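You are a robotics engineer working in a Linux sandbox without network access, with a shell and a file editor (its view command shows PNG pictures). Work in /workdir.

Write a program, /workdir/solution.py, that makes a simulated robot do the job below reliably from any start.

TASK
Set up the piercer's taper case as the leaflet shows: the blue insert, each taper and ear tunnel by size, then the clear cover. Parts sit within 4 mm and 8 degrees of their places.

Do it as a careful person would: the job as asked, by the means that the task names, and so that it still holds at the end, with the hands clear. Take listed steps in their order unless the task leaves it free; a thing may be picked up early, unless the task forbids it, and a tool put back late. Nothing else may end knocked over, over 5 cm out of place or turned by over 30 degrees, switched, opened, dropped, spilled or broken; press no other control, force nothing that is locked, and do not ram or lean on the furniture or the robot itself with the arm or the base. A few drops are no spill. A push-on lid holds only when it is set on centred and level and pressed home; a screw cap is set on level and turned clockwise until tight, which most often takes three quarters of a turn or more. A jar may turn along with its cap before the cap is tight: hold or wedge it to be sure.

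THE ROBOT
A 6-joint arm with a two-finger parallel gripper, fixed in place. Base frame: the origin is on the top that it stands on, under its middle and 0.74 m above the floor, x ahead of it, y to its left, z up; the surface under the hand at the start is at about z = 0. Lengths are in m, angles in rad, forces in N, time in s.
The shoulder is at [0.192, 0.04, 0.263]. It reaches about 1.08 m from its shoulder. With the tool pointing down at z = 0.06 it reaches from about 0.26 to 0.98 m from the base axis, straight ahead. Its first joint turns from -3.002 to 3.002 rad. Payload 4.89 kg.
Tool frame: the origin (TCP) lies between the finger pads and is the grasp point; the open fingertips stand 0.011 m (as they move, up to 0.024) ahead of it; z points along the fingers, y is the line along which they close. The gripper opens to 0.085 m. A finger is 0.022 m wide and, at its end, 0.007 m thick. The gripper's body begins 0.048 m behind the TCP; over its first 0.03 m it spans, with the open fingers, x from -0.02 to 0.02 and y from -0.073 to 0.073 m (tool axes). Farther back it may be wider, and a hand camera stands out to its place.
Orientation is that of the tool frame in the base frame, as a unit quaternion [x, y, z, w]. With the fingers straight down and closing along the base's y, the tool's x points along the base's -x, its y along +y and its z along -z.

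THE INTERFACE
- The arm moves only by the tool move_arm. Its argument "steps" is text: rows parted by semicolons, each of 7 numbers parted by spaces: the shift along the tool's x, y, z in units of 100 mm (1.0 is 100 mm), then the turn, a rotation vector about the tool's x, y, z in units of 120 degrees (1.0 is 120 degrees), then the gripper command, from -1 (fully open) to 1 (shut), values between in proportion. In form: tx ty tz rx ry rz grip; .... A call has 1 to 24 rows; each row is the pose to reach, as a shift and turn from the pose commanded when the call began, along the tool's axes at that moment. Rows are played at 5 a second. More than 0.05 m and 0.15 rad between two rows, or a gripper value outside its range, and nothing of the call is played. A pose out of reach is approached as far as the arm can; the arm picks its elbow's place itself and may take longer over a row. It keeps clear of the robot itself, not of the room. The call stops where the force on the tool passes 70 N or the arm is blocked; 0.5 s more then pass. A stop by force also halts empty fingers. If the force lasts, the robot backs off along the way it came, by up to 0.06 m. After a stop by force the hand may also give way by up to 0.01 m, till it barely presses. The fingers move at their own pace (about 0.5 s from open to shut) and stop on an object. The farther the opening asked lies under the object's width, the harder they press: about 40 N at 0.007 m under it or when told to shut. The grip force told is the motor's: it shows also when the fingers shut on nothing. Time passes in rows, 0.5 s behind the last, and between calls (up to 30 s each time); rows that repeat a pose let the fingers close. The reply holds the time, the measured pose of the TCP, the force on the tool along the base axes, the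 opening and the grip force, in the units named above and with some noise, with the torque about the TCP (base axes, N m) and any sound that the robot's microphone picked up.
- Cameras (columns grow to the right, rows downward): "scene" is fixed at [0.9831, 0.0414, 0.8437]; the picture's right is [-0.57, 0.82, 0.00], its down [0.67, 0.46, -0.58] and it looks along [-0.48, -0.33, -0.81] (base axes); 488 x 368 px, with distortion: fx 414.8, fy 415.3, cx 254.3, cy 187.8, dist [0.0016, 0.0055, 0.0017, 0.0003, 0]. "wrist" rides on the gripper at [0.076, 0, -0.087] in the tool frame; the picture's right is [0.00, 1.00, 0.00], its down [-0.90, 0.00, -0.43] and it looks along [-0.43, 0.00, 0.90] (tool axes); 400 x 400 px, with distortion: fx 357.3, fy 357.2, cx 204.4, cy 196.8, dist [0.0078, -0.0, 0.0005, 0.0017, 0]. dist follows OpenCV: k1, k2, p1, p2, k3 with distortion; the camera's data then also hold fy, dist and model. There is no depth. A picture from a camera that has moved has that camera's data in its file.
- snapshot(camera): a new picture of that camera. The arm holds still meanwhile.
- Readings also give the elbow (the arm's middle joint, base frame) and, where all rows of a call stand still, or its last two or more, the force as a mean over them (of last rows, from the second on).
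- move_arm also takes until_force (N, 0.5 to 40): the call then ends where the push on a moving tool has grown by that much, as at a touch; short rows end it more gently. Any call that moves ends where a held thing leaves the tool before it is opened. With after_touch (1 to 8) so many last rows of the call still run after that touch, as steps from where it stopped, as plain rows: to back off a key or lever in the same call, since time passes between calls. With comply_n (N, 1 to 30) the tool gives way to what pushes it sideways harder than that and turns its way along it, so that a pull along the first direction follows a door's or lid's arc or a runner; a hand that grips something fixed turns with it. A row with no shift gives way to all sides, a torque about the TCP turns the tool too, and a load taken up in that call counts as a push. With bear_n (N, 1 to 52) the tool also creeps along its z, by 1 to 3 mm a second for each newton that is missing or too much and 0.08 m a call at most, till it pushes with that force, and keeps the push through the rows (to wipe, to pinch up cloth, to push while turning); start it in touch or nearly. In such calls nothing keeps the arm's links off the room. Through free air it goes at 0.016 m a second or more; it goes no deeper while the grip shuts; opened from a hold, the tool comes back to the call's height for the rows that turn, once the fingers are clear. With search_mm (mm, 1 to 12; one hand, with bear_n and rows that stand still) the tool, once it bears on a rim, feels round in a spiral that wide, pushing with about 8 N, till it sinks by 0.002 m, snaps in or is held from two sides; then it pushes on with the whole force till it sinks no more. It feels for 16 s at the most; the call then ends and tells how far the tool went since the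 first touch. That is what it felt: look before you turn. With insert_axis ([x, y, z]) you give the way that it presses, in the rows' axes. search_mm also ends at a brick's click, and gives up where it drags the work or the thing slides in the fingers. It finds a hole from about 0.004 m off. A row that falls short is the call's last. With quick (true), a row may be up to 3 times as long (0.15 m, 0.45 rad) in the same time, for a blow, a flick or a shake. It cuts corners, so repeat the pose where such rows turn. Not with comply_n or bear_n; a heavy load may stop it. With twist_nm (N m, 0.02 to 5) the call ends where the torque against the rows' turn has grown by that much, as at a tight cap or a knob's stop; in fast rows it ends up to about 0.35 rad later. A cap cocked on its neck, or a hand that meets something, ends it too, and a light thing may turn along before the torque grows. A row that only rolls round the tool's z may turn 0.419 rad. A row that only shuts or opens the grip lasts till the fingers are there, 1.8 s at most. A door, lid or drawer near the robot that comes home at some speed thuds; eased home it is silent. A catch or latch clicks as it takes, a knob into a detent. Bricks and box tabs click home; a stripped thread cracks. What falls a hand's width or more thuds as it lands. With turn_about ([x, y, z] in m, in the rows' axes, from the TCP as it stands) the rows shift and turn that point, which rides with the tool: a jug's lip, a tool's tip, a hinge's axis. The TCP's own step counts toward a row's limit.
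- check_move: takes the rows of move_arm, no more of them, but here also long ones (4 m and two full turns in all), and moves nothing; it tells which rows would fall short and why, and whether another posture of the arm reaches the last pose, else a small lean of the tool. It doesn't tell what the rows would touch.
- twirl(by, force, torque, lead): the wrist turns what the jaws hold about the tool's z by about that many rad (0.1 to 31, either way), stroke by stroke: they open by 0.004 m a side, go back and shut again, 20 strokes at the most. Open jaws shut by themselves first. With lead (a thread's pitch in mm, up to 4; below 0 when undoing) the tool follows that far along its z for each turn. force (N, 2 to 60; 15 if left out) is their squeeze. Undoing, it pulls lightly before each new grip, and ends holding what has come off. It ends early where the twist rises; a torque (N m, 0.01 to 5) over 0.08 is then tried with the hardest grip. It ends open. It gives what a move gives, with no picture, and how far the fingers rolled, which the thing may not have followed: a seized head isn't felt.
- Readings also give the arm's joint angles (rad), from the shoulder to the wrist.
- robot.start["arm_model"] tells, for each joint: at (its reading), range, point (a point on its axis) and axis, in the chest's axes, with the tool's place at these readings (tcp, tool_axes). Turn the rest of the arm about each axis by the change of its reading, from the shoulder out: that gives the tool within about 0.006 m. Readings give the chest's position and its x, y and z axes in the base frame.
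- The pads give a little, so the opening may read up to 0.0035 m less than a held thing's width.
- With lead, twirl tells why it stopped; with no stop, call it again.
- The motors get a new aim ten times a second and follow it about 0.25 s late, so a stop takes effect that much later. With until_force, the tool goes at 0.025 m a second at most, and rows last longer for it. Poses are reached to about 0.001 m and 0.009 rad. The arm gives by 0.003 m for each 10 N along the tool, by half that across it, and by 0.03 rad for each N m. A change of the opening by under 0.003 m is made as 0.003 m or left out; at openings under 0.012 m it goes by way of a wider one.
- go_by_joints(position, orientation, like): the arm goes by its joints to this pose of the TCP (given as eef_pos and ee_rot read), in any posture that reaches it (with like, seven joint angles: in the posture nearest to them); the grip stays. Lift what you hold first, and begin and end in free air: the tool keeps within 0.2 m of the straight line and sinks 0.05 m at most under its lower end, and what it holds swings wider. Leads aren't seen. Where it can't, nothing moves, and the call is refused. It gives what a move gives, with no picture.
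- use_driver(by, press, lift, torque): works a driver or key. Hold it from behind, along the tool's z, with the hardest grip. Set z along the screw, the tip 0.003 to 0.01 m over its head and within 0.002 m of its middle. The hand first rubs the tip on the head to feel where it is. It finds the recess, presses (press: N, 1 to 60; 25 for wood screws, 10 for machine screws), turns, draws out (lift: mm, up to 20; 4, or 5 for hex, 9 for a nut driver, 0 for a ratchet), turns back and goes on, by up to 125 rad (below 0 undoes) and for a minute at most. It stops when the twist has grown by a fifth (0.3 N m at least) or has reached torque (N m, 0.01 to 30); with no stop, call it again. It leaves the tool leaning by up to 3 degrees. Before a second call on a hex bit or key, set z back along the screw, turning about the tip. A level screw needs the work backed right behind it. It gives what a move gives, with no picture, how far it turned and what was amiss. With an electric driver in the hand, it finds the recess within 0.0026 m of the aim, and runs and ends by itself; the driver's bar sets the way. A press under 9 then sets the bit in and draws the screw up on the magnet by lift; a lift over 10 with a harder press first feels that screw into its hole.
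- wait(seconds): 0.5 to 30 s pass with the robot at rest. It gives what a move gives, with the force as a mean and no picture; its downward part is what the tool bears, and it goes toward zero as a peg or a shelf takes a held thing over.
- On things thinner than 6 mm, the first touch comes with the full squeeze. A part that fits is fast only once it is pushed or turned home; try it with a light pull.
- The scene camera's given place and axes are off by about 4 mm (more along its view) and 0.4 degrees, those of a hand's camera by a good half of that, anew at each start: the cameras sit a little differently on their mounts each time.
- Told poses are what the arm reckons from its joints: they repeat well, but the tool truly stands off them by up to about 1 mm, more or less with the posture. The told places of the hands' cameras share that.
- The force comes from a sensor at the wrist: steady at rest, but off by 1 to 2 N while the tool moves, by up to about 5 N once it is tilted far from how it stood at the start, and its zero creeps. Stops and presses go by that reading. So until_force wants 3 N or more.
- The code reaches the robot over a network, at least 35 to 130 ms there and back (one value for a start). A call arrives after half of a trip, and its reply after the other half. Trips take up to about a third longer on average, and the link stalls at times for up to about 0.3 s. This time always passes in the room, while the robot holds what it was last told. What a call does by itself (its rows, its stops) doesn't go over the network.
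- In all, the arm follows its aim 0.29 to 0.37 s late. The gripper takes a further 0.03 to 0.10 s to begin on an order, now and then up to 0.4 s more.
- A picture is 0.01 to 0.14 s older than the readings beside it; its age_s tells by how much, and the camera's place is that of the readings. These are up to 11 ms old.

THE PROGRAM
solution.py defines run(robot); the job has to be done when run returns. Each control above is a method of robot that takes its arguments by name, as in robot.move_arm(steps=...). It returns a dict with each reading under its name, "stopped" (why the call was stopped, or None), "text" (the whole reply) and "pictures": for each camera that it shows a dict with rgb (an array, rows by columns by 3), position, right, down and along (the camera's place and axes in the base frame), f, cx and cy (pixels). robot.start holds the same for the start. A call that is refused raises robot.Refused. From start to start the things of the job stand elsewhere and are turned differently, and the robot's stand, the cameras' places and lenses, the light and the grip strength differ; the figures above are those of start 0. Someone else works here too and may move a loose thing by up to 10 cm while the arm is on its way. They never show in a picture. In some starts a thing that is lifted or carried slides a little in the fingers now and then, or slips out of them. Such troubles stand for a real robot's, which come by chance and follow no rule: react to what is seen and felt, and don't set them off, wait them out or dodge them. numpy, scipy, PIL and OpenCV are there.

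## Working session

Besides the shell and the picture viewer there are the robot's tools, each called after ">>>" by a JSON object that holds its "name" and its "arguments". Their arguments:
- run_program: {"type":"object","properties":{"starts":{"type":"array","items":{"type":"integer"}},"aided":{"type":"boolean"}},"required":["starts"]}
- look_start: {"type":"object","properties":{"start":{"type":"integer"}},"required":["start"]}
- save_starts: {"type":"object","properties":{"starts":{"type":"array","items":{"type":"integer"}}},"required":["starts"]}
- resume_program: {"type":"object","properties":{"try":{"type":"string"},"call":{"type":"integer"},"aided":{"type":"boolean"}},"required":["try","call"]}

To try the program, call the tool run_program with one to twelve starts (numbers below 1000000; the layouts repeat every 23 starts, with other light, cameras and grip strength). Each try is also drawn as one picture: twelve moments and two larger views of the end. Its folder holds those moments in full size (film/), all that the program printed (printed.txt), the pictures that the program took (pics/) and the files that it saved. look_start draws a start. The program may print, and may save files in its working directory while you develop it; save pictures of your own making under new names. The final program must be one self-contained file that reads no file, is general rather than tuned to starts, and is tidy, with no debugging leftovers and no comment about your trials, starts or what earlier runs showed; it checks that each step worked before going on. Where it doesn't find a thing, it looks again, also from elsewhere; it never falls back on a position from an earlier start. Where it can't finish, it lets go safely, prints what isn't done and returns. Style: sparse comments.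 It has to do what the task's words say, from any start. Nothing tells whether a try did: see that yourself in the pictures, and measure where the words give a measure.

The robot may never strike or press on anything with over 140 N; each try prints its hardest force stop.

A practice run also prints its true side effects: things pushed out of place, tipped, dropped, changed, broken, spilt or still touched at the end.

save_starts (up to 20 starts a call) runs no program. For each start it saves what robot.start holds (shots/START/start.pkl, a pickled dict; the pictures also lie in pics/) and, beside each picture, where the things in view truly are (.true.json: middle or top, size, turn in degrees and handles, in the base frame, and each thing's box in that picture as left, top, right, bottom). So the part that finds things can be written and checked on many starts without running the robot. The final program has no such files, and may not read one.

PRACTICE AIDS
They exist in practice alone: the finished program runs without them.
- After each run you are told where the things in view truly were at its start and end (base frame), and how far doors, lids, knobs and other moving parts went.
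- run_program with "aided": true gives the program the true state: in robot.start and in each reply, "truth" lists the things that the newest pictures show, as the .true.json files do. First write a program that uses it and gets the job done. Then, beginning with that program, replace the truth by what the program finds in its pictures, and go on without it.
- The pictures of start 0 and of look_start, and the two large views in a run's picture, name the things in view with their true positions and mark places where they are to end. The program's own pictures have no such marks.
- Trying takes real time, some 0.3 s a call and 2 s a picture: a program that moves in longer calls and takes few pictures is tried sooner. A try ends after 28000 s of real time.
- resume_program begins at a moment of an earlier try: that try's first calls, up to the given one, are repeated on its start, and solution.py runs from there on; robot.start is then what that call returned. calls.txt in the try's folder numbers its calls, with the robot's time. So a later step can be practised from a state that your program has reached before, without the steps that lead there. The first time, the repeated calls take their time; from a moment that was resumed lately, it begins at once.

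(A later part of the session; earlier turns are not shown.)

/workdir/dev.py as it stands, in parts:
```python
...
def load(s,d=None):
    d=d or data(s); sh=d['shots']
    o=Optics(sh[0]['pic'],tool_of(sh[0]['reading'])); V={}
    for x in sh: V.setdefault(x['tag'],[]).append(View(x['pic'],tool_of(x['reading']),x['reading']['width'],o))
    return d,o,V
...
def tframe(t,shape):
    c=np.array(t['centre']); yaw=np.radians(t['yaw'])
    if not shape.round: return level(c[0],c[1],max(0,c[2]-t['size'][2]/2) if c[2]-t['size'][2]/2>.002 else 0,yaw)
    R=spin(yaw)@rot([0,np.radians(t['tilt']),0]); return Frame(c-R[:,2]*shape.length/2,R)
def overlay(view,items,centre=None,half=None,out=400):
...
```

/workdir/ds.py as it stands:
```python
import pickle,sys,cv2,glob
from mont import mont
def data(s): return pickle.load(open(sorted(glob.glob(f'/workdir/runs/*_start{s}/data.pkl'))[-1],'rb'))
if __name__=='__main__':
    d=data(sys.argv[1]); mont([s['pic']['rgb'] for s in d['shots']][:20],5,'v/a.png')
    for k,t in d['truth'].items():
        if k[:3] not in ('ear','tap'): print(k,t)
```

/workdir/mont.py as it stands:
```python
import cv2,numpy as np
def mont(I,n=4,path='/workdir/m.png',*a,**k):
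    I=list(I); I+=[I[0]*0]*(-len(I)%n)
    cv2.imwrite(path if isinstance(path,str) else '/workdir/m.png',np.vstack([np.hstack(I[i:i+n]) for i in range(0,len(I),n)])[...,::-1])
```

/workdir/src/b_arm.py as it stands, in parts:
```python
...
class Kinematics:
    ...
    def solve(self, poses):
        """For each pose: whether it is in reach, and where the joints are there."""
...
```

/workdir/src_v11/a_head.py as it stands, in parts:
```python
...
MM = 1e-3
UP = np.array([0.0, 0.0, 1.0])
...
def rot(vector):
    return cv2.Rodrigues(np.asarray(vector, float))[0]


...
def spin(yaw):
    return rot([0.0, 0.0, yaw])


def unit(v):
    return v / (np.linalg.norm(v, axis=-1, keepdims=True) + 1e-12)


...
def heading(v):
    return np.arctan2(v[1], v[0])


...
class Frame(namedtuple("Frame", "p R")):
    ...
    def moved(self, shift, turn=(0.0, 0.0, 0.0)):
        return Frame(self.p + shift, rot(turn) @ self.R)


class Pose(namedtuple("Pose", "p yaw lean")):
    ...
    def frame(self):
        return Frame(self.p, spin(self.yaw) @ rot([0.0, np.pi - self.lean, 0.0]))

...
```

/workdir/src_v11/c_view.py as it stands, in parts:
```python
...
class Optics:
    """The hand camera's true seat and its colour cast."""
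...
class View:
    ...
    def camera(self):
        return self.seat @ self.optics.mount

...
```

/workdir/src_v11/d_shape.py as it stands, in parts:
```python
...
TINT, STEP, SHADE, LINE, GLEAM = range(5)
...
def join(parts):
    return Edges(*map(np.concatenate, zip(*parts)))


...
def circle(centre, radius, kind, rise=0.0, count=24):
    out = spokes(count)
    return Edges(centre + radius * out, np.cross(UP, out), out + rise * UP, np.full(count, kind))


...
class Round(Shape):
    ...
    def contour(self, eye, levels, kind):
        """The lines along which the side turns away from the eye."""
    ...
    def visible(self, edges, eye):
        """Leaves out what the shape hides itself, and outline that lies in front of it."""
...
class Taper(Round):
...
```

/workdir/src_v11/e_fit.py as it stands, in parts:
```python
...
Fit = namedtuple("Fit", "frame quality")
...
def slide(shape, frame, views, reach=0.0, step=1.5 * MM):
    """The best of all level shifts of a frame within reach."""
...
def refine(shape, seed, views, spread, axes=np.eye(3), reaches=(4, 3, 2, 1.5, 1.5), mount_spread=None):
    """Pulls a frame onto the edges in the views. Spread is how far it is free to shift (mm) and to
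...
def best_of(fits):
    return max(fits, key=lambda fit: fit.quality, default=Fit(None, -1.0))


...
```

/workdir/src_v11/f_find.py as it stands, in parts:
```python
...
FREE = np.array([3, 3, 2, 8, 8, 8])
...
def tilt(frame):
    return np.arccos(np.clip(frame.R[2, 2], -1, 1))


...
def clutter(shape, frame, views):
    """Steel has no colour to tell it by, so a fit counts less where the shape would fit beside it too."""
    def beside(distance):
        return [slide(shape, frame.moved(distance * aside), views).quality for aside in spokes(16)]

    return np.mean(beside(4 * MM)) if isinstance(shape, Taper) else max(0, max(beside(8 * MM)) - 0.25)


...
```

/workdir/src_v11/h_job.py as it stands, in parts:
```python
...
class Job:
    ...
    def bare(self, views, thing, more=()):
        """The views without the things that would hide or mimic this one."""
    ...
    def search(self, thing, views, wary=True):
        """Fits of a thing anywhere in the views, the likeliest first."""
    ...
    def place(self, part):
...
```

```bash
cd /workdir && cat > odd.py <<'E'
from dev import *
O=pickle.load(open('odd.pkl','rb'))
class R: pass
def setup(e):
    f=e['first']; o=Optics(f['pic'],Frame(*f['tool'])); o.mount=Frame(*e['shots'][-1]['mount'])
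    V=[View(x['pic'],Frame(*x['tool']),x['width'],o) for x in e['shots']]
    r=R(); r.start=pickle.load(open('/workdir/shots/0/start.pkl','rb')); j=Job(r); j.optics=o
    for t in j.things:
        f=e['shots'][-1]['frames'].get(t.name); t.frame=f and Frame(*f); t.placed=t.name in e['shots'][-1].get('placed',[])
    th=[t for t in j.things if t.name==e['name']][0]
    A=np.zeros((3,3));b=np.zeros(3)
    for v in V:
        d=v.camera.R[:,2];P=np.eye(3)-np.outer(d,d);A+=P;b+=P@v.camera.p
    return j,th,V,np.linalg.solve(A,b)
E
cat > t58.py <<'E'
from odd import *
for i,e in enumerate(O):
    j,th,V,tg=setup(e); t=e['truth']; d=np.linalg.norm((tg-t['centre'])[:2])
    if d<.08: print(i,e['run'][5:],e['call'],e['name'],e['q'],'tilt',t['tilt'],'z',t['centre'][2],f'd {d*1e3:.0f}',len(V))
E
python3 t58.py
```

```text
0 043_start1004 53 20 mm ear tunnel 0.68 tilt 21 z 0.012 d 22 3
1 043_start1004 151 12 mm taper 0.13 tilt 90 z 0.011 d 57 3
2 043_start1009 53 20 mm ear tunnel 0.7 tilt 24 z 0.012 d 26 3
3 043_start1009 212 16 mm taper -1.0 tilt 0 z 0.045 d 13 3
4 043_start1009 383 14 mm ear tunnel 0.55 tilt 22 z 0.011 d 27 3
5 043_start1009 502 20 mm ear tunnel 0.51 tilt 24 z 0.012 d 31 3
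6 044_start1004 53 20 mm ear tunnel 0.67 tilt 21 z 0.012 d 21 3
7 044_start1004 224 16 mm taper -1.0 tilt 90 z 0.009 d 45 3
8 044_start1004 389 12 mm ear tunnel 0.81 tilt 25 z 0.01 d 22 3
9 044_start1004 544 20 mm ear tunnel 0.69 tilt 21 z 0.012 d 23 3
10 044_start1009 53 20 mm ear tunnel 0.68 tilt 24 z 0.012 d 26 3
11 044_start1009 438 14 mm ear tunnel 0.56 tilt 22 z 0.011 d 27 3
12 044_start1009 568 20 mm ear tunnel 0.51 tilt 24 z 0.012 d 29 3
13 044_start184 403 16 mm ear tunnel 0.72 tilt 22 z 0.011 d 23 3
14 044_start184 425 16 mm ear tunnel -1.0 tilt 90 z 0.009 d 59 3
15 044_start185 479 18 mm ear tunnel 0.7 tilt 21 z 0.011 d 22 3
17 045_start188 320 10 mm ear tunnel 0.2 tilt 90 z 0.007 d 23 3
18 045_start191 52 20 mm ear tunnel 0.63 tilt 19 z 0.011 d 24 3
19 045_start191 436 18 mm ear tunnel 0.7 tilt 24 z 0.012 d 20 3
20 045_start191 495 20 mm ear tunnel 0.69 tilt 19 z 0.011 d 20 3
22 045_start194 408 14 mm ear tunnel -1.0 tilt 0 z 0.008 d 58 3
23 045_start194 539 20 mm ear tunnel 0.13 tilt 90 z 0.011 d 51 3
24 045_start194 551 20 mm ear tunnel 0.43 tilt 90 z 0.011 d 24 3
26 045_start194 593 20 mm ear tunnel 0.44 tilt 90 z 0.011 d 25 3
27 045_start194 599 20 mm ear tunnel 0.33 tilt 90 z 0.011 d 28 3
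30 045_start194 647 20 mm ear tunnel 0.33 tilt 90 z 0.011 d 22 3
32 045_start194 663 20 mm ear tunnel 0.24 tilt 90 z 0.011 d 20 3
34 045_start197 438 18 mm ear tunnel 0.71 tilt 26 z 0.012 d 21 3
35 046_start189 476 18 mm ear tunnel 0.73 tilt 20 z 0.011 d 21 3
36 046_start190 457 18 mm ear tunnel 0.59 tilt 27 z 0.012 d 20 3
37 046_start190 525 20 mm ear tunnel -1.0 tilt 0 z 0.014 d 72 3
38 046_start199 52 20 mm ear tunnel 0.64 tilt 21 z 0.012 d 22 3
39 046_start199 379 10 mm ear tunnel -1.0 tilt 0 z 0.008 d 70 3
40 046_start199 411 10 mm ear tunnel -1.0 tilt 90 z 0.007 d 11 3
41 046_start199 470 12 mm ear tunnel 0.69 tilt 25 z 0.01 d 21 3
42 046_start199 636 20 mm ear tunnel 0.66 tilt 21 z 0.012 d 23 3
43 046_start200 53 20 mm ear tunnel 0.64 tilt 29 z 0.013 d 24 3
44 046_start200 513 20 mm ear tunnel 0.67 tilt 29 z 0.013 d 21 3
45 046_start201 440 18 mm ear tunnel 0.72 tilt 19 z 0.011 d 19 3
48 046_start202 470 16 mm ear tunnel 0.79 tilt 23 z 0.011 d 21 3
49 046_start202 532 18 mm ear tunnel 0.73 tilt 22 z 0.011 d 21 3
50 046_start204 53 20 mm ear tunnel 0.68 tilt 24 z 0.012 d 24 3
52 046_start204 409 14 mm ear tunnel 0.5 tilt 22 z 0.011 d 27 3
53 046_start204 558 20 mm ear tunnel 0.55 tilt 24 z 0.012 d 31 3
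54 046_start204 577 20 mm ear tunnel -1.0 tilt 90 z 0.011 d 41 3
56 046_start204 596 20 mm ear tunnel 0.3 tilt 90 z 0.011 d 29 3
59 046_start204 650 20 mm ear tunnel 0.3 tilt 90 z 0.011 d 18 3
61 046_start204 694 20 mm ear tunnel 0.45 tilt 90 z 0.011 d 22 3
66 047_start207 191 12 mm taper -1.0 tilt 12 z 0.043 d 28 3
67 047_start207 203 12 mm taper -1.0 tilt 12 z 0.043 d 19 3
68 047_start207 239 12 mm taper -1.0 tilt 12 z 0.043 d 22 3
70 047_start207 254 12 mm taper -1.0 tilt 12 z 0.043 d 21 3
71 047_start207 260 12 mm taper -1.0 tilt 12 z 0.043 d 25 3
72 047_start207 296 12 mm taper 0.53 tilt 12 z 0.043 d 23 3
73 047_start207 356 14 mm taper -1.0 tilt 0 z 0.038 d 44 3
74 047_start207 423 16 mm taper -1.0 tilt 0 z 0.043 d 19 3
75 047_start207 555 20 mm taper 0.05 tilt 92 z 0.028 d 33 3
78 047_start207 642 20 mm taper 0.07 tilt 92 z 0.028 d 37 3
79 047_start207 655 20 mm taper 0.13 tilt 92 z 0.028 d 68 3
80 047_start208 122 10 mm taper -1.0 tilt 104 z 0.015 d 32 3
81 047_start208 134 10 mm taper 0.34 tilt 104 z 0.015 d 22 3
82 047_start208 140 10 mm taper -1.0 tilt 104 z 0.015 d 23 3
83 047_start208 146 10 mm taper -1.0 tilt 104 z 0.015 d 22 3
84 047_start208 182 10 mm taper 0.38 tilt 104 z 0.015 d 22 3
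85 047_start208 257 12 mm taper -1.0 tilt 82 z 0.011 d 66 3
86 047_start208 269 12 mm taper 0.72 tilt 82 z 0.011 d 22 3
87 047_start208 388 16 mm taper -1.0 tilt 15 z 0.046 d 64 3
88 047_start208 400 16 mm taper 0.21 tilt 15 z 0.046 d 22 3
89 047_start208 406 16 mm taper -1.0 tilt 15 z 0.046 d 25 3
90 047_start208 412 16 mm taper -1.0 tilt 15 z 0.046 d 28 3
91 047_start208 418 16 mm taper -1.0 tilt 15 z 0.046 d 6 3
92 047_start208 455 16 mm taper -1.0 tilt 15 z 0.046 d 22 3
93 047_start208 461 16 mm taper -1.0 tilt 15 z 0.046 d 33 3
94 047_start208 497 16 mm taper 0.19 tilt 15 z 0.046 d 22 3
95 047_start208 503 16 mm taper -1.0 tilt 15 z 0.046 d 41 3
96 047_start208 509 16 mm taper -1.0 tilt 15 z 0.046 d 35 3
97 047_start208 515 18 mm taper -1.0 tilt 16 z 0.047 d 58 3
98 047_start208 527 18 mm taper -1.0 tilt 16 z 0.047 d 21 3
99 047_start208 533 18 mm taper -1.0 tilt 16 z 0.047 d 25 3
100 047_start208 539 18 mm taper -1.0 tilt 16 z 0.047 d 32 3
101 047_start208 576 18 mm taper -1.0 tilt 16 z 0.047 d 21 3
102 047_start208 612 18 mm taper -1.0 tilt 16 z 0.047 d 22 3
103 047_start208 618 18 mm taper -1.0 tilt 16 z 0.047 d 44 3
104 047_start208 624 18 mm taper -1.0 tilt 16 z 0.047 d 29 3
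105 047_start208 630 18 mm taper -1.0 tilt 16 z 0.047 d 50 3
107 047_start208 669 20 mm taper 0.58 tilt 99 z 0.009 d 22 3
109 047_start208 707 20 mm taper 0.18 tilt 39 z 0.038 d 42 3
110 047_start208 713 20 mm taper 0.11 tilt 39 z 0.038 d 32 3
112 047_start208 786 20 mm taper 0.13 tilt 39 z 0.038 d 7 3
114 047_start208 798 20 mm taper 0.12 tilt 39 z 0.038 d 21 3
116 047_start208 810 16 mm taper -1.0 tilt 15 z 0.046 d 66 3
117 047_start208 822 16 mm taper 0.19 tilt 15 z 0.046 d 21 3
118 047_start208 828 16 mm taper 0.29 tilt 15 z 0.046 d 18 3
119 047_start208 834 16 mm taper -1.0 tilt 15 z 0.046 d 25 3
120 047_start208 840 16 mm taper -1.0 tilt 15 z 0.046 d 27 3
121 047_start208 878 16 mm taper 0.28 tilt 15 z 0.046 d 21 3
122 047_start208 884 16 mm taper -1.0 tilt 15 z 0.046 d 45 3
123 047_start208 920 16 mm taper 0.31 tilt 15 z 0.046 d 22 3
124 047_start208 926 16 mm taper -1.0 tilt 15 z 0.046 d 26 3
125 047_start208 932 16 mm taper -1.0 tilt 15 z 0.046 d 46 3
126 047_start208 952 16 mm taper -1.0 tilt 90 z 0.009 d 47 3
127 047_start208 1018 18 mm taper -1.0 tilt 16 z 0.047 d 60 3
128 047_start208 1030 18 mm taper -1.0 tilt 16 z 0.047 d 22 3
129 047_start208 1036 18 mm taper -1.0 tilt 16 z 0.047 d 25 3
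130 047_start208 1042 18 mm taper -1.0 tilt 16 z 0.047 d 15 3
131 047_start208 1078 18 mm taper -1.0 tilt 16 z 0.047 d 21 3
132 047_start208 1084 18 mm taper -1.0 tilt 16 z 0.047 d 41 3
133 047_start208 1120 18 mm taper -1.0 tilt 16 z 0.047 d 23 3
134 047_start208 1126 18 mm taper -1.0 tilt 16 z 0.047 d 28 3
135 047_start208 1132 18 mm taper -1.0 tilt 16 z 0.047 d 44 3
137 047_start208 1150 20 mm taper 0.19 tilt 39 z 0.038 d 37 3
138 047_start208 1156 20 mm taper 0.07 tilt 39 z 0.038 d 35 3
141 047_start208 1206 20 mm taper 0.1 tilt 39 z 0.038 d 45 3
143 047_start208 1248 20 mm taper 0.14 tilt 39 z 0.038 d 6 3
144 047_start208 1254 20 mm taper 0.16 tilt 39 z 0.038 d 30 3
145 047_start208 1260 20 mm taper 0.06 tilt 39 z 0.038 d 15 3
146 047_start209 121 10 mm taper -1.0 tilt 0 z 0.035 d 4 3
147 047_start209 187 12 mm taper -1.0 tilt 90 z 0.007 d 58 3
148 047_start209 279 14 mm taper -1.0 tilt 0 z 0.038 d 54 3
149 047_start209 347 16 mm taper -1.0 tilt 0 z 0.039 d 43 3
150 047_start209 415 18 mm taper -1.0 tilt 0 z 0.041 d 44 3
151 047_start210 125 10 mm taper -1.0 tilt 100 z 0.008 d 17 3
152 047_start210 138 10 mm taper 0.74 tilt 100 z 0.008 d 23 3
153 047_start210 215 12 mm taper -1.0 tilt 90 z 0.007 d 68 3
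154 047_start210 313 14 mm taper -1.0 tilt 90 z 0.008 d 42 3
157 047_start210 600 20 mm taper 0.04 tilt 99 z 0.013 d 73 3
159 047_start210 649 20 mm taper 0.32 tilt 99 z 0.013 d 33 3
162 047_start210 720 20 mm taper -1.0 tilt 0 z 0.042 d 53 3
163 047_start211 183 12 mm taper -1.0 tilt 90 z 0.007 d 20 3
164 047_start211 196 12 mm taper -1.0 tilt 90 z 0.007 d 33 3
165 047_start211 224 12 mm taper -1.0 tilt 90 z 0.007 d 52 3
166 047_start211 316 14 mm taper -1.0 tilt 105 z 0.015 d 8 3
167 047_start211 329 14 mm taper 0.17 tilt 105 z 0.015 d 19 3
168 047_start211 335 14 mm taper 0.11 tilt 105 z 0.015 d 17 3
169 047_start211 341 14 mm taper -1.0 tilt 105 z 0.015 d 20 3
170 047_start211 347 14 mm taper -1.0 tilt 105 z 0.015 d 24 3
171 047_start211 383 14 mm taper -1.0 tilt 105 z 0.015 d 19 3
172 047_start211 389 14 mm taper -1.0 tilt 105 z 0.015 d 21 3
173 047_start211 426 14 mm taper -1.0 tilt 105 z 0.015 d 20 3
174 047_start211 432 14 mm taper -1.0 tilt 105 z 0.015 d 21 3
175 047_start211 438 14 mm taper -1.0 tilt 105 z 0.015 d 19 3
176 047_start211 444 14 mm taper -1.0 tilt 105 z 0.015 d 27 3
177 047_start211 529 18 mm taper -1.0 tilt 90 z 0.01 d 66 3
183 047_start211 714 14 mm taper -1.0 tilt 105 z 0.015 d 8 3
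184 047_start211 727 14 mm taper 0.56 tilt 105 z 0.015 d 18 3
185 047_start211 744 14 mm taper -1.0 tilt 98 z 0.011 d 52 3
186 047_start211 757 14 mm taper 0.54 tilt 98 z 0.011 d 17 3
190 047_start212 141 10 mm taper -1.0 tilt 90 z 0.006 d 61 3
191 047_start212 154 10 mm taper -1.0 tilt 90 z 0.006 d 37 3
192 047_start212 160 10 mm taper -1.0 tilt 90 z 0.006 d 27 3
193 047_start212 249 12 mm taper -1.0 tilt 90 z 0.007 d 34 3
194 047_start212 339 14 mm taper -1.0 tilt 0 z 0.038 d 26 3
195 047_start212 405 16 mm taper -1.0 tilt 0 z 0.039 d 24 3
196 047_start212 473 18 mm taper -1.0 tilt 78 z 0.021 d 43 3
197 047_start212 486 18 mm taper 0.1 tilt 78 z 0.021 d 24 3
198 047_start212 492 18 mm taper -1.0 tilt 78 z 0.021 d 19 3
199 047_start212 498 18 mm taper -1.0 tilt 78 z 0.021 d 26 3
200 047_start212 534 18 mm taper 0.51 tilt 78 z 0.021 d 27 3
201 047_start212 621 20 mm taper -1.0 tilt 90 z 0.011 d 51 3
202 048_start213 128 10 mm taper -1.0 tilt 80 z 0.011 d 12 3
203 048_start213 140 10 mm taper 0.71 tilt 80 z 0.011 d 23 3
204 048_start213 232 12 mm taper -1.0 tilt 0 z 0.036 d 29 3
205 048_start213 310 14 mm taper -1.0 tilt 0 z 0.038 d 21 3
206 048_start213 458 18 mm taper -1.0 tilt 0 z 0.041 d 36 3
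207 048_start214 53 20 mm ear tunnel 0.64 tilt 19 z 0.011 d 23 3
208 048_start214 135 10 mm taper -1.0 tilt 0 z 0.035 d 20 3
209 048_start214 211 12 mm taper -1.0 tilt 74 z 0.015 d 16 3
210 048_start214 223 12 mm taper -1.0 tilt 74 z 0.015 d 14 3
211 048_start214 229 12 mm taper 0.72 tilt 74 z 0.015 d 22 3
212 048_start214 572 20 mm taper -1.0 tilt 0 z 0.042 d 20 3
214 048_start215 145 10 mm taper -1.0 tilt 0 z 0.041 d 24 3
215 048_start215 194 10 mm taper 0.35 tilt 0 z 0.035 d 20 3
216 048_start215 207 10 mm taper 0.35 tilt 0 z 0.035 d 21 3
217 048_start215 333 12 mm taper -1.0 tilt 90 z 0.007 d 40 3
218 048_start215 428 14 mm taper -1.0 tilt 0 z 0.044 d 24 3
219 048_start215 509 16 mm taper -1.0 tilt 90 z 0.015 d 37 3
220 048_start215 538 16 mm taper -1.0 tilt 90 z 0.015 d 12 3
222 048_start215 646 18 mm taper 0.68 tilt 99 z 0.008 d 26 3
223 048_start215 737 20 mm taper 0.09 tilt 76 z 0.024 d 40 3
227 048_start215 828 16 mm taper -1.0 tilt 0 z 0.039 d 9 3
228 048_start215 883 20 mm taper 0.15 tilt 76 z 0.024 d 40 3
231 048_start215 938 20 mm taper 0.06 tilt 76 z 0.024 d 52 3
232 048_start216 147 10 mm taper -1.0 tilt 0 z 0.035 d 24 3
233 048_start216 200 12 mm taper -1.0 tilt 14 z 0.043 d 15 3
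234 048_start216 212 12 mm taper 0.39 tilt 14 z 0.043 d 21 3
235 048_start216 284 14 mm taper -1.0 tilt 0 z 0.044 d 6 3
236 048_start216 337 14 mm taper -1.0 tilt 0 z 0.038 d 28 3
237 048_start216 389 16 mm taper -1.0 tilt 15 z 0.046 d 6 3
238 048_start216 403 16 mm taper 0.14 tilt 15 z 0.046 d 15 3
239 048_start216 439 16 mm taper 0.53 tilt 15 z 0.046 d 15 3
240 048_start216 498 16 mm taper -1.0 tilt 74 z 0.018 d 13 3
241 048_start216 510 16 mm taper 0.69 tilt 74 z 0.018 d 17 3
242 048_start216 570 18 mm taper -1.0 tilt 0 z 0.047 d 10 3
244 048_start217 482 18 mm taper -1.0 tilt 0 z 0.047 d 27 3
245 048_start218 145 10 mm taper -1.0 tilt 90 z 0.006 d 54 3
246 048_start218 188 10 mm taper -1.0 tilt 90 z 0.006 d 47 3
247 048_start218 200 10 mm taper -1.0 tilt 90 z 0.006 d 43 3
248 048_start218 302 12 mm taper -1.0 tilt 0 z 0.036 d 24 3
249 048_start218 461 16 mm taper -1.0 tilt 90 z 0.009 d 53 3
250 036_start139 400 16 mm ear tunnel 0.81 tilt 166 z 0.013 d 22 3
251 036_start139 430 18 mm ear tunnel 0.72 tilt 21 z 0.011 d 22 3
272 036_start143 412 18 mm ear tunnel 0.76 tilt 20 z 0.011 d 21 3
273 036_start144 408 18 mm ear tunnel 0.68 tilt 27 z 0.012 d 21 3
274 036_start145 400 18 mm ear tunnel 0.7 tilt 24 z 0.012 d 20 3
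275 036_start145 454 20 mm ear tunnel 0.68 tilt 19 z 0.011 d 19 3
276 037_start151 424 18 mm ear tunnel 0.74 tilt 26 z 0.012 d 23 3
277 037_start153 133 20 mm ear tunnel 0.66 tilt 21 z 0.012 d 20 3
278 037_start153 396 12 mm ear tunnel 0.78 tilt 25 z 0.01 d 22 3
279 037_start153 542 20 mm ear tunnel 0.7 tilt 21 z 0.012 d 23 3
280 037_start154 53 20 mm ear tunnel 0.66 tilt 29 z 0.013 d 26 3
281 037_start154 480 20 mm ear tunnel 0.69 tilt 29 z 0.013 d 24 3
282 037_start155 405 18 mm ear tunnel 0.75 tilt 19 z 0.011 d 21 3
283 037_start158 54 20 mm ear tunnel 0.66 tilt 24 z 0.012 d 26 3
284 037_start158 345 14 mm ear tunnel 0.52 tilt 22 z 0.011 d 28 3
285 037_start158 460 20 mm ear tunnel 0.54 tilt 24 z 0.012 d 31 3
286 037_start159 158 14 mm taper -1.0 tilt 0 z 0.044 d 34 3
287 037_start160 221 14 mm taper -1.0 tilt 0 z 0.044 d 46 3
288 037_start161 375 16 mm ear tunnel 0.68 tilt 22 z 0.011 d 24 3
289 037_start162 471 18 mm ear tunnel 0.71 tilt 21 z 0.011 d 20 3
290 038_start153 53 20 mm ear tunnel 0.66 tilt 21 z 0.012 d 22 3
291 038_start153 316 12 mm ear tunnel 0.77 tilt 25 z 0.01 d 21 3
293 038_start153 484 20 mm ear tunnel 0.69 tilt 21 z 0.012 d 23 3
294 038_start156 412 16 mm ear tunnel 0.77 tilt 23 z 0.011 d 21 3
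295 038_start156 468 18 mm ear tunnel 0.68 tilt 22 z 0.011 d 20 3
297 038_start166 449 18 mm ear tunnel 0.74 tilt 20 z 0.011 d 20 3
298 038_start167 181 14 mm taper -1.0 tilt 0 z 0.055 d 3 3
299 038_start167 453 18 mm ear tunnel 0.64 tilt 27 z 0.012 d 20 3
300 038_start168 53 20 mm ear tunnel 0.6 tilt 19 z 0.011 d 25 3
301 038_start168 399 18 mm ear tunnel 0.65 tilt 24 z 0.012 d 20 3
302 038_start168 453 20 mm ear tunnel 0.63 tilt 19 z 0.011 d 22 3
307 041_start160 281 20 mm taper -0.01 tilt 90 z 0.011 d 40 3
309 041_start174 412 18 mm ear tunnel 0.75 tilt 26 z 0.012 d 19 3
310 041_start174 430 18 mm ear tunnel -1.0 tilt 179 z 0.008 d 42 3
311 041_start174 460 18 mm ear tunnel -1.0 tilt 180 z 0.008 d 18 3
312 041_start175 313 10 mm ear tunnel 0.06 tilt 90 z 0.011 d 22 3
313 041_start175 357 10 mm ear tunnel -1.0 tilt 90 z 0.007 d 57 3
314 041_start176 52 20 mm ear tunnel 0.65 tilt 21 z 0.012 d 21 3
315 041_start176 376 12 mm ear tunnel 0.77 tilt 25 z 0.01 d 20 3
316 041_start176 520 20 mm ear tunnel 0.66 tilt 21 z 0.012 d 22 3
317 041_start176 538 20 mm ear tunnel -1.0 tilt 90 z 0.011 d 50 3
319 041_start177 53 20 mm ear tunnel 0.69 tilt 29 z 0.013 d 26 3
320 041_start177 481 20 mm ear tunnel 0.72 tilt 29 z 0.013 d 20 3
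321 041_start178 431 18 mm ear tunnel 0.73 tilt 19 z 0.011 d 21 3
322 041_start179 389 14 mm ear tunnel -1.0 tilt 180 z 0.008 d 21 3
323 041_start179 435 16 mm ear tunnel 0.82 tilt 23 z 0.011 d 20 3
324 041_start179 490 18 mm ear tunnel 0.74 tilt 22 z 0.011 d 21 3
325 041_start181 53 20 mm ear tunnel 0.69 tilt 24 z 0.012 d 25 3
326 041_start181 402 14 mm ear tunnel 0.6 tilt 22 z 0.011 d 29 3
327 041_start181 516 20 mm ear tunnel 0.59 tilt 24 z 0.012 d 31 3
```

```bash
cd /workdir && cat > t59.py <<'E'
from odd import *
def tumbled(shape, place, views, top=4, dl=0.26, dy=0.22, step=2*MM, reach=0.05):
    middle = np.r_[place[:2], 0.02]
    turns = [spin(yaw) @ rot([0, lean, 0]) for lean in np.arange(0, 1.9, dl)
             for yaw in np.arange(0, 2 * np.pi, dy / (np.sin(lean) + 1e-3))]
    seeds = [Frame(middle - shape.middle * R[:, 2], R) for R in turns]
    fits = []
    for view in views:
        for fit in sorted((slide(shape, seed, [view], reach, step) for seed in seeds), key=lambda fit: -fit.quality)[:top]:
            ray = view.camera.p - fit.frame(shape.middle * UP)
            rough = best_of(slide(shape, fit.frame.moved(z * MM * ray / ray[2]), views) for z in range(-14, 26, 2))
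            fits.append(refine(shape, rough.frame, views, FREE, reaches=(4, 3, 2, 2, 1.5, 1.5)))
    fit=best_of(fits)
    return Fit(fit.frame, fit.quality - clutter(shape, fit.frame, views)) if shape.steel else fit
def err(th,fit,t):
    f=tframe(t,th.shape); c=fit.frame(th.shape.length/2*UP)
    return f"q {fit.quality:.2f} err {np.linalg.norm(c-t['centre'])*1e3:.1f} tilt {np.degrees(tilt(fit.frame)):.0f}/{t['tilt']}"
if __name__=='__main__':
  for i in map(int,sys.argv[1:]):
    e=O[i]; j,th,V,tg=setup(e); t=e['truth']; t0=time.time()
    B=j.bare(V,th); fit=tumbled(th.shape,tg+0.02*unit(V[0].camera.p-tg)*0,B)
    print(i,e['name'],e['q'],err(th,fit,t),f"d {np.linalg.norm((tg-t['centre'])[:2])*1e3:.0f} {time.time()-t0:.0f}s",flush=True)
E
OMP_NUM_THREADS=1 python3 t59.py 66 75 80 88 97 98 107 109 112 166 167 196 202 209 223 231 233 237 240 2>&1
```

```text
66 12 mm taper -1.0 q 0.65 err 0.9 tilt 13/12 d 28 8s
75 20 mm taper 0.05 q 0.62 err 1.4 tilt 92/92 d 33 10s
80 10 mm taper -1.0 q 0.64 err 1.0 tilt 107/104 d 32 8s
88 16 mm taper 0.21 q 0.65 err 0.4 tilt 15/15 d 22 8s
97 18 mm taper -1.0 q 0.63 err 0.8 tilt 15/16 d 58 8s
98 18 mm taper -1.0 q 0.65 err 1.2 tilt 16/16 d 21 8s
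107 20 mm taper 0.58 q 0.58 err 0.3 tilt 99/99 d 22 8s
109 20 mm taper 0.18 q 0.59 err 1.4 tilt 36/39 d 42 9s
112 20 mm taper 0.13 q 0.56 err 0.7 tilt 35/39 d 7 8s
166 14 mm taper -1.0 q 0.57 err 1.0 tilt 105/105 d 8 7s
167 14 mm taper 0.17 q 0.59 err 0.8 tilt 105/105 d 19 8s
196 18 mm taper -1.0 q 0.56 err 2.6 tilt 83/78 d 43 8s
202 10 mm taper -1.0 q 0.68 err 1.1 tilt 81/80 d 12 8s
209 12 mm taper -1.0 q 0.74 err 0.8 tilt 74/74 d 16 7s
223 20 mm taper 0.09 q 0.51 err 0.8 tilt 73/76 d 40 11s
231 20 mm taper 0.06 q 0.64 err 1.3 tilt 78/76 d 52 9s
233 12 mm taper -1.0 q 0.55 err 0.4 tilt 13/14 d 15 8s
237 16 mm taper -1.0 q 0.67 err 0.7 tilt 14/15 d 6 9s
240 16 mm taper -1.0 q 0.74 err 1.3 tilt 70/74 d 13 9s
```

```bash
cd /workdir && cat > t60.py <<'E'
from t59 import *
k=int(sys.argv[1])
for i in range(k,len(O),2):
    e=O[i]
    if e['q']>0.5 and 'tunnel' in e['name']: continue
    j,th,V,tg=setup(e); t=e['truth']; t0=time.time()
    B=j.bare(V,th); fit=tumbled(th.shape,tg,B)
    f2=refine(th.shape,fit.frame,B,FREE,reaches=(2,2,1.5,1.5))
    print(i,e['name'],e['q'],err(th,fit,t),'|',err(th,f2,t),f"d {np.linalg.norm((tg-t['centre'])[:2])*1e3:.0f} {time.time()-t0:.0f}s",flush=True)
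E
export OMP_NUM_THREADS=1 OPENBLAS_NUM_THREADS=1; (python3 t60.py 0 > o1.txt 2>&1 &) ; (python3 t60.py 1 > o2.txt 2>&1 &) ; sleep 570; wc -l o1.txt o2.txt
```

```text
  51 o1.txt
  51 o2.txt
 102 total
```

```bash
cd /workdir && sleep 500; wc -l o1.txt o2.txt; pgrep -f t60.py
```

```text
  108 o1.txt
  107 o2.txt
  215 total
15012
15014
```

```bash
cd /workdir && sleep 300; pgrep -f t60.py; cat o1.txt o2.txt | sort -n > o3.txt; python3 - <<'E'
import re
pos=[];neg=[]
for l in open('o3.txt'):
    m=re.search(r'q (\S+) err (\S+) tilt (\S+)/(\S+) \| q (\S+) err (\S+) tilt (\S+)/(\S+) d (\S+)',l)
    if not m: print(l.strip()); continue
    q,e,t,T,q2,e2,t2,_,d=map(float,m.groups())
    (pos if e<6 else neg).append((l.strip(),q,e,t,T,q2,e2,t2,d))
import numpy as np
print(len(pos),len(neg))
P=np.array([p[1:] for p in pos]); print('err',P[:,1].mean(),P[:,5].mean(),'tilt err',np.abs(P[:,2]-P[:,3]).clip(0,20).mean(),np.abs(P[:,6]-P[:,3]).clip(0,20).mean())
print('weak/odd positives'); [print(p[0]) for p in pos if p[1]<.45 or abs(p[7]-p[4])>5 or p[6]>2]
print('negatives'); [print(p[0]) for p in neg if p[1]>.22 or p[8]<65]
E
```

```text
170 89
err 0.888235294117647 0.8852941176470588 tilt err 1.4 1.1941176470588235
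weak/odd positives
24 20 mm ear tunnel 0.43 q 0.34 err 4.4 tilt 87/90 | q 0.47 err 4.5 tilt 87/90 d 24 13s
26 20 mm ear tunnel 0.44 q 0.44 err 1.1 tilt 88/90 | q 0.52 err 1.1 tilt 88/90 d 25 13s
27 20 mm ear tunnel 0.33 q 0.40 err 4.2 tilt 89/90 | q 0.46 err 4.2 tilt 89/90 d 28 13s
30 20 mm ear tunnel 0.33 q 0.36 err 3.3 tilt 100/90 | q 0.42 err 3.4 tilt 99/90 d 22 13s
32 20 mm ear tunnel 0.24 q 0.41 err 1.1 tilt 86/90 | q 0.51 err 1.1 tilt 86/90 d 20 13s
61 20 mm ear tunnel 0.45 q 0.40 err 2.8 tilt 99/90 | q 0.54 err 2.8 tilt 99/90 d 22 14s
196 18 mm taper -1.0 q 0.56 err 2.6 tilt 83/78 | q 0.56 err 2.2 tilt 82/78 d 43 8s
214 10 mm taper -1.0 q 0.38 err 1.0 tilt 2/0 | q 0.38 err 1.0 tilt 2/0 d 24 9s
215 10 mm taper 0.35 q 0.42 err 0.7 tilt 2/0 | q 0.42 err 0.6 tilt 2/0 d 20 9s
216 10 mm taper 0.35 q 0.44 err 0.7 tilt 1/0 | q 0.44 err 0.6 tilt 1/0 d 21 9s
219 16 mm taper -1.0 q 0.74 err 2.1 tilt 92/90 | q 0.74 err 2.2 tilt 92/90 d 37 10s
310 18 mm ear tunnel -1.0 q 0.82 err 0.8 tilt 2/179 | q 0.81 err 0.8 tilt 2/179 d 42 11s
311 18 mm ear tunnel -1.0 q 0.79 err 1.4 tilt 2/180 | q 0.79 err 1.4 tilt 2/180 d 18 11s
negatives
16 16 mm ear tunnel -1.0 q 0.26 err 134.3 tilt 70/0 | q 0.25 err 134.4 tilt 70/0 d 94 12s
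25 20 mm ear tunnel 0.25 q 0.36 err 261.8 tilt 89/90 | q 0.54 err 261.6 tilt 88/90 d 231 13s
28 20 mm ear tunnel 0.38 q 0.53 err 170.9 tilt 95/90 | q 0.56 err 170.8 tilt 95/90 d 214 13s
29 20 mm ear tunnel 0.3 q 0.31 err 509.5 tilt 106/90 | q 0.51 err 509.5 tilt 106/90 d 514 13s
31 20 mm ear tunnel 0.26 q 0.25 err 361.3 tilt 47/90 | q 0.30 err 361.8 tilt 47/90 d 331 13s
33 20 mm ear tunnel 0.12 q 0.26 err 368.8 tilt 51/90 | q 0.36 err 368.7 tilt 51/90 d 319 14s
37 20 mm ear tunnel -1.0 q 0.40 err 101.4 tilt 68/0 | q 0.39 err 101.0 tilt 68/0 d 72 14s
39 10 mm ear tunnel -1.0 q 0.24 err 116.4 tilt 81/0 | q 0.20 err 115.0 tilt 81/0 d 70 12s
54 20 mm ear tunnel -1.0 q 0.30 err 99.0 tilt 105/90 | q 0.51 err 99.1 tilt 105/90 d 41 14s
55 20 mm ear tunnel 0.25 q 0.26 err 126.5 tilt 85/90 | q 0.60 err 126.5 tilt 85/90 d 163 14s
57 20 mm ear tunnel 0.29 q 0.39 err 124.6 tilt 88/90 | q 0.56 err 124.7 tilt 88/90 d 144 13s
59 20 mm ear tunnel 0.3 q 0.30 err 65.7 tilt 109/90 | q 0.57 err 66.2 tilt 109/90 d 18 13s
60 20 mm ear tunnel 0.24 q 0.23 err 525.2 tilt 83/90 | q 0.43 err 525.2 tilt 83/90 d 514 13s
62 20 mm ear tunnel 0.21 q 0.32 err 200.9 tilt 54/90 | q 0.32 err 201.1 tilt 54/90 d 219 13s
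63 20 mm ear tunnel 0.09 q 0.25 err 289.8 tilt 46/90 | q 0.37 err 289.7 tilt 46/90 d 252 12s
68 12 mm taper -1.0 q 0.55 err 6.5 tilt 13/12 | q 0.54 err 6.3 tilt 13/12 d 22 8s
113 20 mm taper 0.12 q 0.36 err 311.9 tilt 14/39 | q 0.39 err 311.8 tilt 14/39 d 308 11s
140 20 mm taper 0.09 q 0.38 err 312.1 tilt 13/39 | q 0.38 err 312.2 tilt 12/39 d 333 10s
142 20 mm taper 0.06 q 0.36 err 312.1 tilt 13/39 | q 0.38 err 312.1 tilt 13/39 d 303 9s
157 20 mm taper 0.04 q 0.34 err 7.2 tilt 97/99 | q 0.41 err 7.2 tilt 97/99 d 73 9s
224 20 mm taper 0.02 q 0.33 err 291.4 tilt 27/76 | q 0.20 err 291.5 tilt 27/76 d 277 10s
228 20 mm taper 0.15 q 0.10 err 24.2 tilt 56/76 | q 0.43 err 24.0 tilt 56/76 d 40 10s
252 20 mm ear tunnel -1.0 q 0.35 err 538.1 tilt 62/0 | q 0.37 err 538.2 tilt 62/0 d 472 13s
253 20 mm ear tunnel 0.34 q 0.27 err 319.6 tilt 89/0 | q 0.53 err 319.6 tilt 89/0 d 343 14s
255 20 mm ear tunnel 0.22 q 0.41 err 490.0 tilt 100/0 | q 0.57 err 491.7 tilt 100/0 d 491 12s
256 20 mm ear tunnel 0.33 q 0.33 err 319.1 tilt 77/0 | q 0.63 err 319.2 tilt 77/0 d 326 13s
257 20 mm ear tunnel 0.25 q 0.33 err 224.6 tilt 75/0 | q 0.33 err 224.5 tilt 75/0 d 181 13s
258 20 mm ear tunnel 0.32 q 0.37 err 223.1 tilt 81/0 | q 0.45 err 223.1 tilt 81/0 d 224 13s
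259 20 mm ear tunnel 0.1 q 0.32 err 196.8 tilt 84/0 | q 0.42 err 197.6 tilt 84/0 d 151 13s
260 20 mm ear tunnel 0.25 q 0.33 err 153.2 tilt 81/0 | q 0.39 err 153.6 tilt 81/0 d 154 13s
261 20 mm ear tunnel 0.22 q 0.26 err 697.9 tilt 86/0 | q 0.41 err 697.8 tilt 86/0 d 657 13s
262 20 mm ear tunnel 0.13 q 0.31 err 617.5 tilt 61/0 | q 0.45 err 617.4 tilt 61/0 d 624 13s
263 20 mm ear tunnel 0.33 q 0.34 err 232.7 tilt 50/0 | q 0.50 err 232.6 tilt 50/0 d 246 12s
265 20 mm ear tunnel 0.2 q 0.38 err 532.1 tilt 83/0 | q 0.64 err 532.8 tilt 83/0 d 559 12s
266 20 mm ear tunnel 0.44 q 0.40 err 540.6 tilt 98/0 | q 0.58 err 541.4 tilt 97/0 d 556 13s
267 20 mm ear tunnel 0.2 q 0.35 err 695.2 tilt 94/0 | q 0.59 err 695.6 tilt 94/0 d 687 12s
268 20 mm ear tunnel 0.25 q 0.24 err 652.3 tilt 103/0 | q 0.24 err 653.4 tilt 103/0 d 590 12s
269 20 mm ear tunnel 0.35 q 0.37 err 691.1 tilt 90/0 | q 0.48 err 691.5 tilt 90/0 d 640 12s
270 20 mm ear tunnel 0.33 q 0.30 err 319.1 tilt 80/0 | q 0.55 err 318.9 tilt 80/0 d 343 12s
271 20 mm ear tunnel 0.33 q 0.37 err 279.8 tilt 85/0 | q 0.48 err 279.7 tilt 84/0 d 331 13s
308 10 mm ear tunnel -1.0 q 0.34 err 121.5 tilt 76/90 | q 0.33 err 121.3 tilt 76/90 d 129 11s
318 20 mm ear tunnel 0.23 q 0.23 err 413.4 tilt 94/90 | q 0.23 err 413.5 tilt 94/90 d 374 12s
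322 14 mm ear tunnel -1.0 q 0.04 err 80.3 tilt 47/180 | q 0.05 err 80.2 tilt 49/180 d 21 10s
```

```bash
cd /workdir && cp -r src src_v12 && grep -n -A12 "^\[669\]" runs/047_start208/log.txt | cut -c1-200 | head -30; cat > t61.py <<'E'
from t59 import *
ims=[]
for i in (107,228,68,113):
    e=O[i]; j,th,V,tg=setup(e); t=e['truth']; B=j.bare(V,th); fit=tumbled(th.shape,tg,B); print(e['line'],t,err(th,fit,t),np.degrees(heading(fit.frame.R[:,2])))
    ims.append(np.hstack([overlay(v,[(th.shape,fit.frame)],fit.frame(.03*UP),90,330) for v in B]))
cv2.imwrite('m.png',cv2.cvtColor(np.vstack(ims),cv2.COLOR_RGB2BGR))
E
python3 t61.py
```

```text
277:[669]   settle 20 mm taper q 0.58 (759.2,0.0,13.6) tilt 83 err [  5.2 -33.    4.6] true tilt 99
278:[669]  located 20 mm taper (759.2,0.0,13.6) tilt 83 err [  5.2 -33.    4.6] true tilt 99
279-[671]  track cover True q 0.62 (331.9,-328.3,58.0) yaw 166.1 tilt 0.0 err [-0.1 -0.3  0. ] true yaw 166.0 tilt 0
280-[671]  pick 20 mm taper t=1240.1 cpu=110
281-[671]   chose (757.3,12.0,26.6) yaw 99 lean 25 gap 14.1
282-[675]   track 20 mm taper True q 0.42 (759.1,0.6,13.6) tilt 83 err [  5.1 -32.4   4.6] true tilt 99
283-[678]   opening 0.0 -> 21.6 41.4
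284-[678]  chose (554.5,-260.0,30.8) yaw 0 lean -58 gap 18.8
285-[678]  way (23, 'level 35')
286-[687]  feel 4 off [ 0.1 -0.  36. ] mrad [ 2.7  1.5 -0.8] F [2.6, -1.1, -2.0] T [0.04, 0.63, -0.08]
287-[688]  opening 27.2 -> 27.2 0.1
288-[689]  TRUTH 20 mm taper moved [0.54, -0.262, 0.042] -> [0.545, -0.344, 0.043] tilt 1
289-[689]  released
290-[689] install 20 mm taper t=1277.0 cpu=113
[669]   settle 20 mm taper q 0.58 (759.2,0.0,13.6) tilt 83 err [  5.2 -33.    4.6] true tilt 99 {'name': 'taper', 'centre': [0.754, 0.033, 0.009], 'size': [0.022, 0.022, 0.084], 'yaw': 24.0, 'tilt': 99, 'foot_top_z': [-0.012, 0.03]} q 0.58 err 0.3 tilt 99/99 98.852720955134
[883]   settle 20 mm taper q 0.15 (712.2,-88.4,45.7) tilt 0 err [33.2 -1.4 21.7] true tilt 76 {'name': 'taper', 'centre': [0.679, -0.087, 0.024], 'size': [0.022, 0.022, 0.084], 'yaw': -1.0, 'tilt': 76, 'foot_top_z': [0.003, 0.044]} q 0.10 err 24.2 tilt 56/76 14.78348917477725
[239]   settle 12 mm taper q -1.00 None {'name': 'taper', 'centre': [0.764, -0.335, 0.043], 'size': [0.014, 0.014, 0.073], 'yaw': 173.0, 'tilt': 12, 'foot_top_z': [0.006, 0.08]} q 0.55 err 6.5 tilt 13/12 169.30974467661036
[792]   settle 20 mm taper q 0.12 (783.1,-171.1,59.6) tilt 0 err [236.1 203.9  21.7] true tilt 39 {'name': 'taper', 'centre': [0.547, -0.375, 0.038], 'size': [0.022, 0.022, 0.084], 'yaw': 30.0, 'tilt': 39, 'foot_top_z': [-0.004, 0.08]} q 0.36 err 311.9 tilt 14/39 136.8331638529516
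```

View /workdir/m.png

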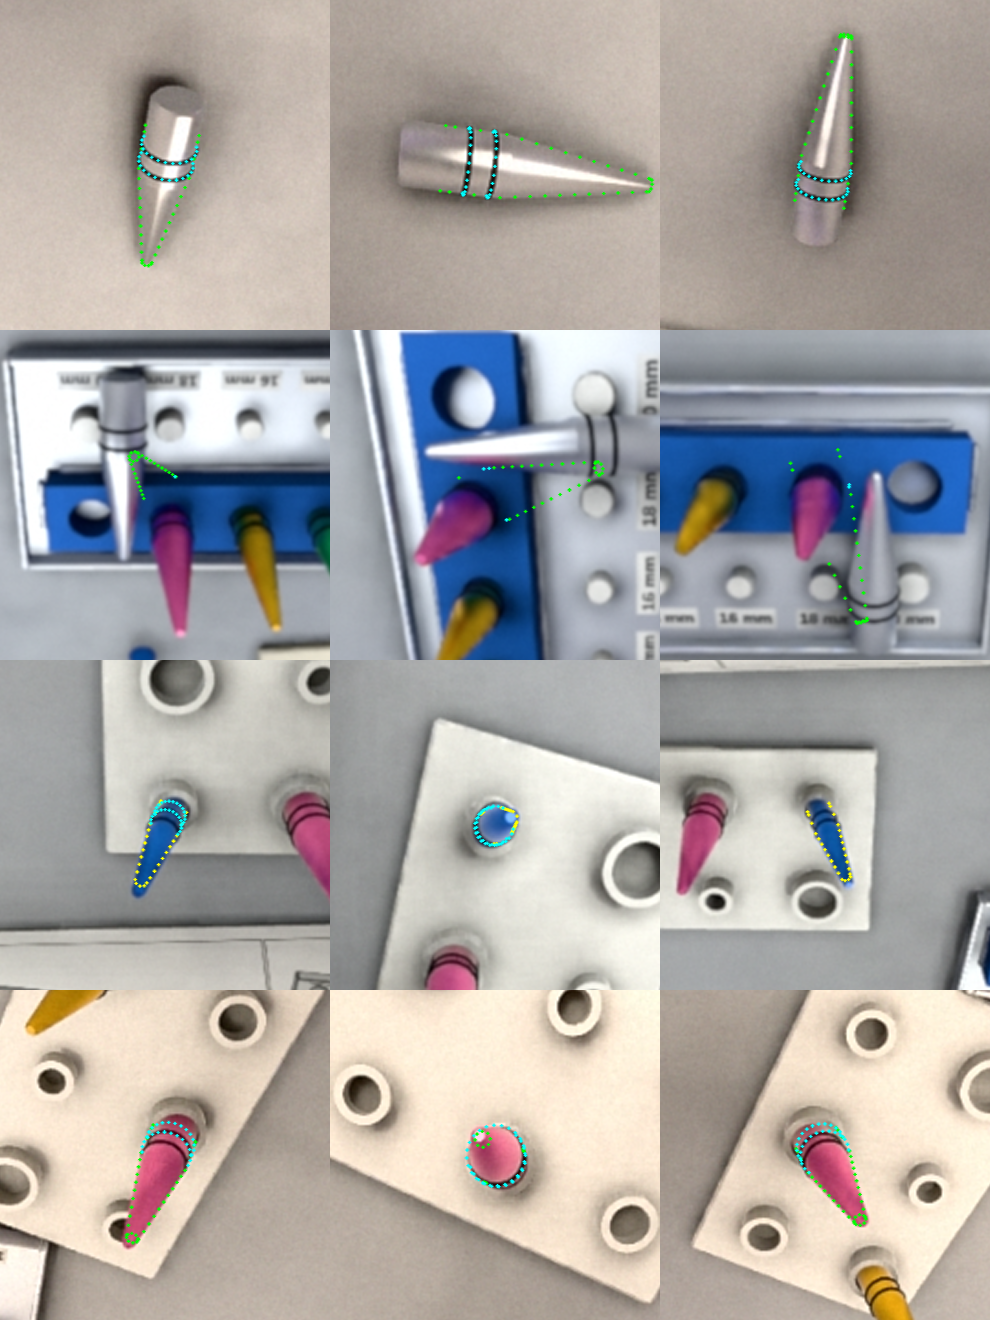

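```bash
cd /workdir && cat > t62.py <<'E'
from t59 import *
old=Taper.edges
def edges(self, eye):
    side = STEP if self.steel else TINT
    lying = eye[2] < 0.55 * np.linalg.norm(eye)
    levels = np.r_[[2, 5, 9] * int(lying), 13, 16, 24, 32.5:self.length / MM:5] * MM
    ringed = self.steel or np.linalg.norm(eye) < 0.35  # from afar the rings blur, and colour tells more
    rings = [circle(z * MM * UP, self.width / 2 - 0.4 * MM, LINE) for z in (20.5, 28.5) if ringed]
    tip = circle(self.length * UP, self.radii[-1], side, 1, 8)
    butt = [circle(0 * UP, self.radii[0], side, -1)] * int(lying)
    return self.visible(join([self.contour(eye, levels, side), tip, *rings, *butt]), eye)
for i in (107,75,223,228,231,157,159,201,307,80,166,196):
    e=O[i]; j,th,V,tg=setup(e); t=e['truth']; B=j.bare(V,th); sh=th.shape
    Taper.edges=old
    fit=tumbled(sh,np.array(t['centre']),B,reach=.03)
    print(i,e['name'],err(th,fit,t))
    for E in (old,edges):
        Taper.edges=E; out=[]
        for alt in (Frame(0*UP,np.eye(3)),Frame(.008*UP,np.eye(3)),Frame(-.008*UP,np.eye(3)),Frame(.049*UP,rot([0,np.pi,0]))):
            f=refine(sh,fit.frame@alt,B,FREE,reaches=(3,2,2,1.5,1.5)); out.append(f'{f.quality:.2f}-{clutter(sh,f.frame,B):.2f}')
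        print('   ',*out)
E
python3 t62.py
```

```text
107 20 mm taper q 0.57 err 0.3 tilt 100/99
    0.60-0.02 0.32--0.00 0.38-0.06 0.48--0.07
    0.56-0.10 0.32-0.08 0.34-0.10 0.44--0.00
75 20 mm taper q 0.62 err 1.4 tilt 91/92
    0.63-0.01 0.36-0.01 0.34-0.06 0.57-0.03
    0.64-0.10 0.39-0.11 0.32-0.11 0.54-0.12
223 20 mm taper q 0.51 err 0.7 tilt 73/76
    0.60-0.09 0.32-0.09 0.38-0.10 0.35--0.07
    0.61-0.17 0.31-0.12 0.44-0.21 0.38-0.06
228 20 mm taper q 0.53 err 0.6 tilt 74/76
    0.61-0.09 0.33-0.08 0.37-0.11 0.38--0.07
    0.62-0.17 0.33-0.12 0.44-0.21 0.40-0.06
231 20 mm taper q 0.64 err 1.4 tilt 78/76
    0.69-0.07 0.37-0.06 0.43-0.10 0.46--0.07
    0.68-0.16 0.39-0.11 0.45-0.21 0.46-0.05
157 20 mm taper q 0.59 err 0.8 tilt 100/99
    0.62-0.04 0.36-0.02 0.41-0.07 0.46--0.02
    0.63-0.16 0.39-0.14 0.34-0.11 0.48-0.08
159 20 mm taper q 0.63 err 0.6 tilt 99/99
    0.72-0.09 0.42-0.10 0.45-0.12 0.52--0.02
    0.71-0.16 0.41-0.17 0.39-0.15 0.53-0.11
201 20 mm taper q 0.57 err 0.3 tilt 90/90
    0.57-0.00 0.27-0.01 0.37-0.05 0.46--0.07
    0.58-0.11 0.30-0.08 0.38-0.14 0.41--0.01
307 20 mm taper q 0.57 err 1.4 tilt 89/90
    0.64-0.08 0.33-0.07 0.44-0.12 0.52--0.07
    0.62-0.13 0.36-0.15 0.39-0.13 0.47-0.07
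80 10 mm taper q 0.64 err 1.1 tilt 107/104
    0.64--0.16 0.32--0.13 0.40--0.12 0.48--0.18
    0.67--0.07 0.37--0.06 0.32--0.08 0.46--0.11
166 14 mm taper q 0.55 err 1.0 tilt 105/105
    0.55--0.14 0.28--0.12 0.35--0.09 0.44--0.18
    0.60--0.05 0.33--0.04 0.29--0.06 0.42--0.11
196 18 mm taper q 0.56 err 2.5 tilt 83/78
    0.56--0.12 0.23--0.09 0.35--0.08 0.42--0.15
    0.56--0.06 0.26--0.04 0.31--0.06 0.39--0.07
```

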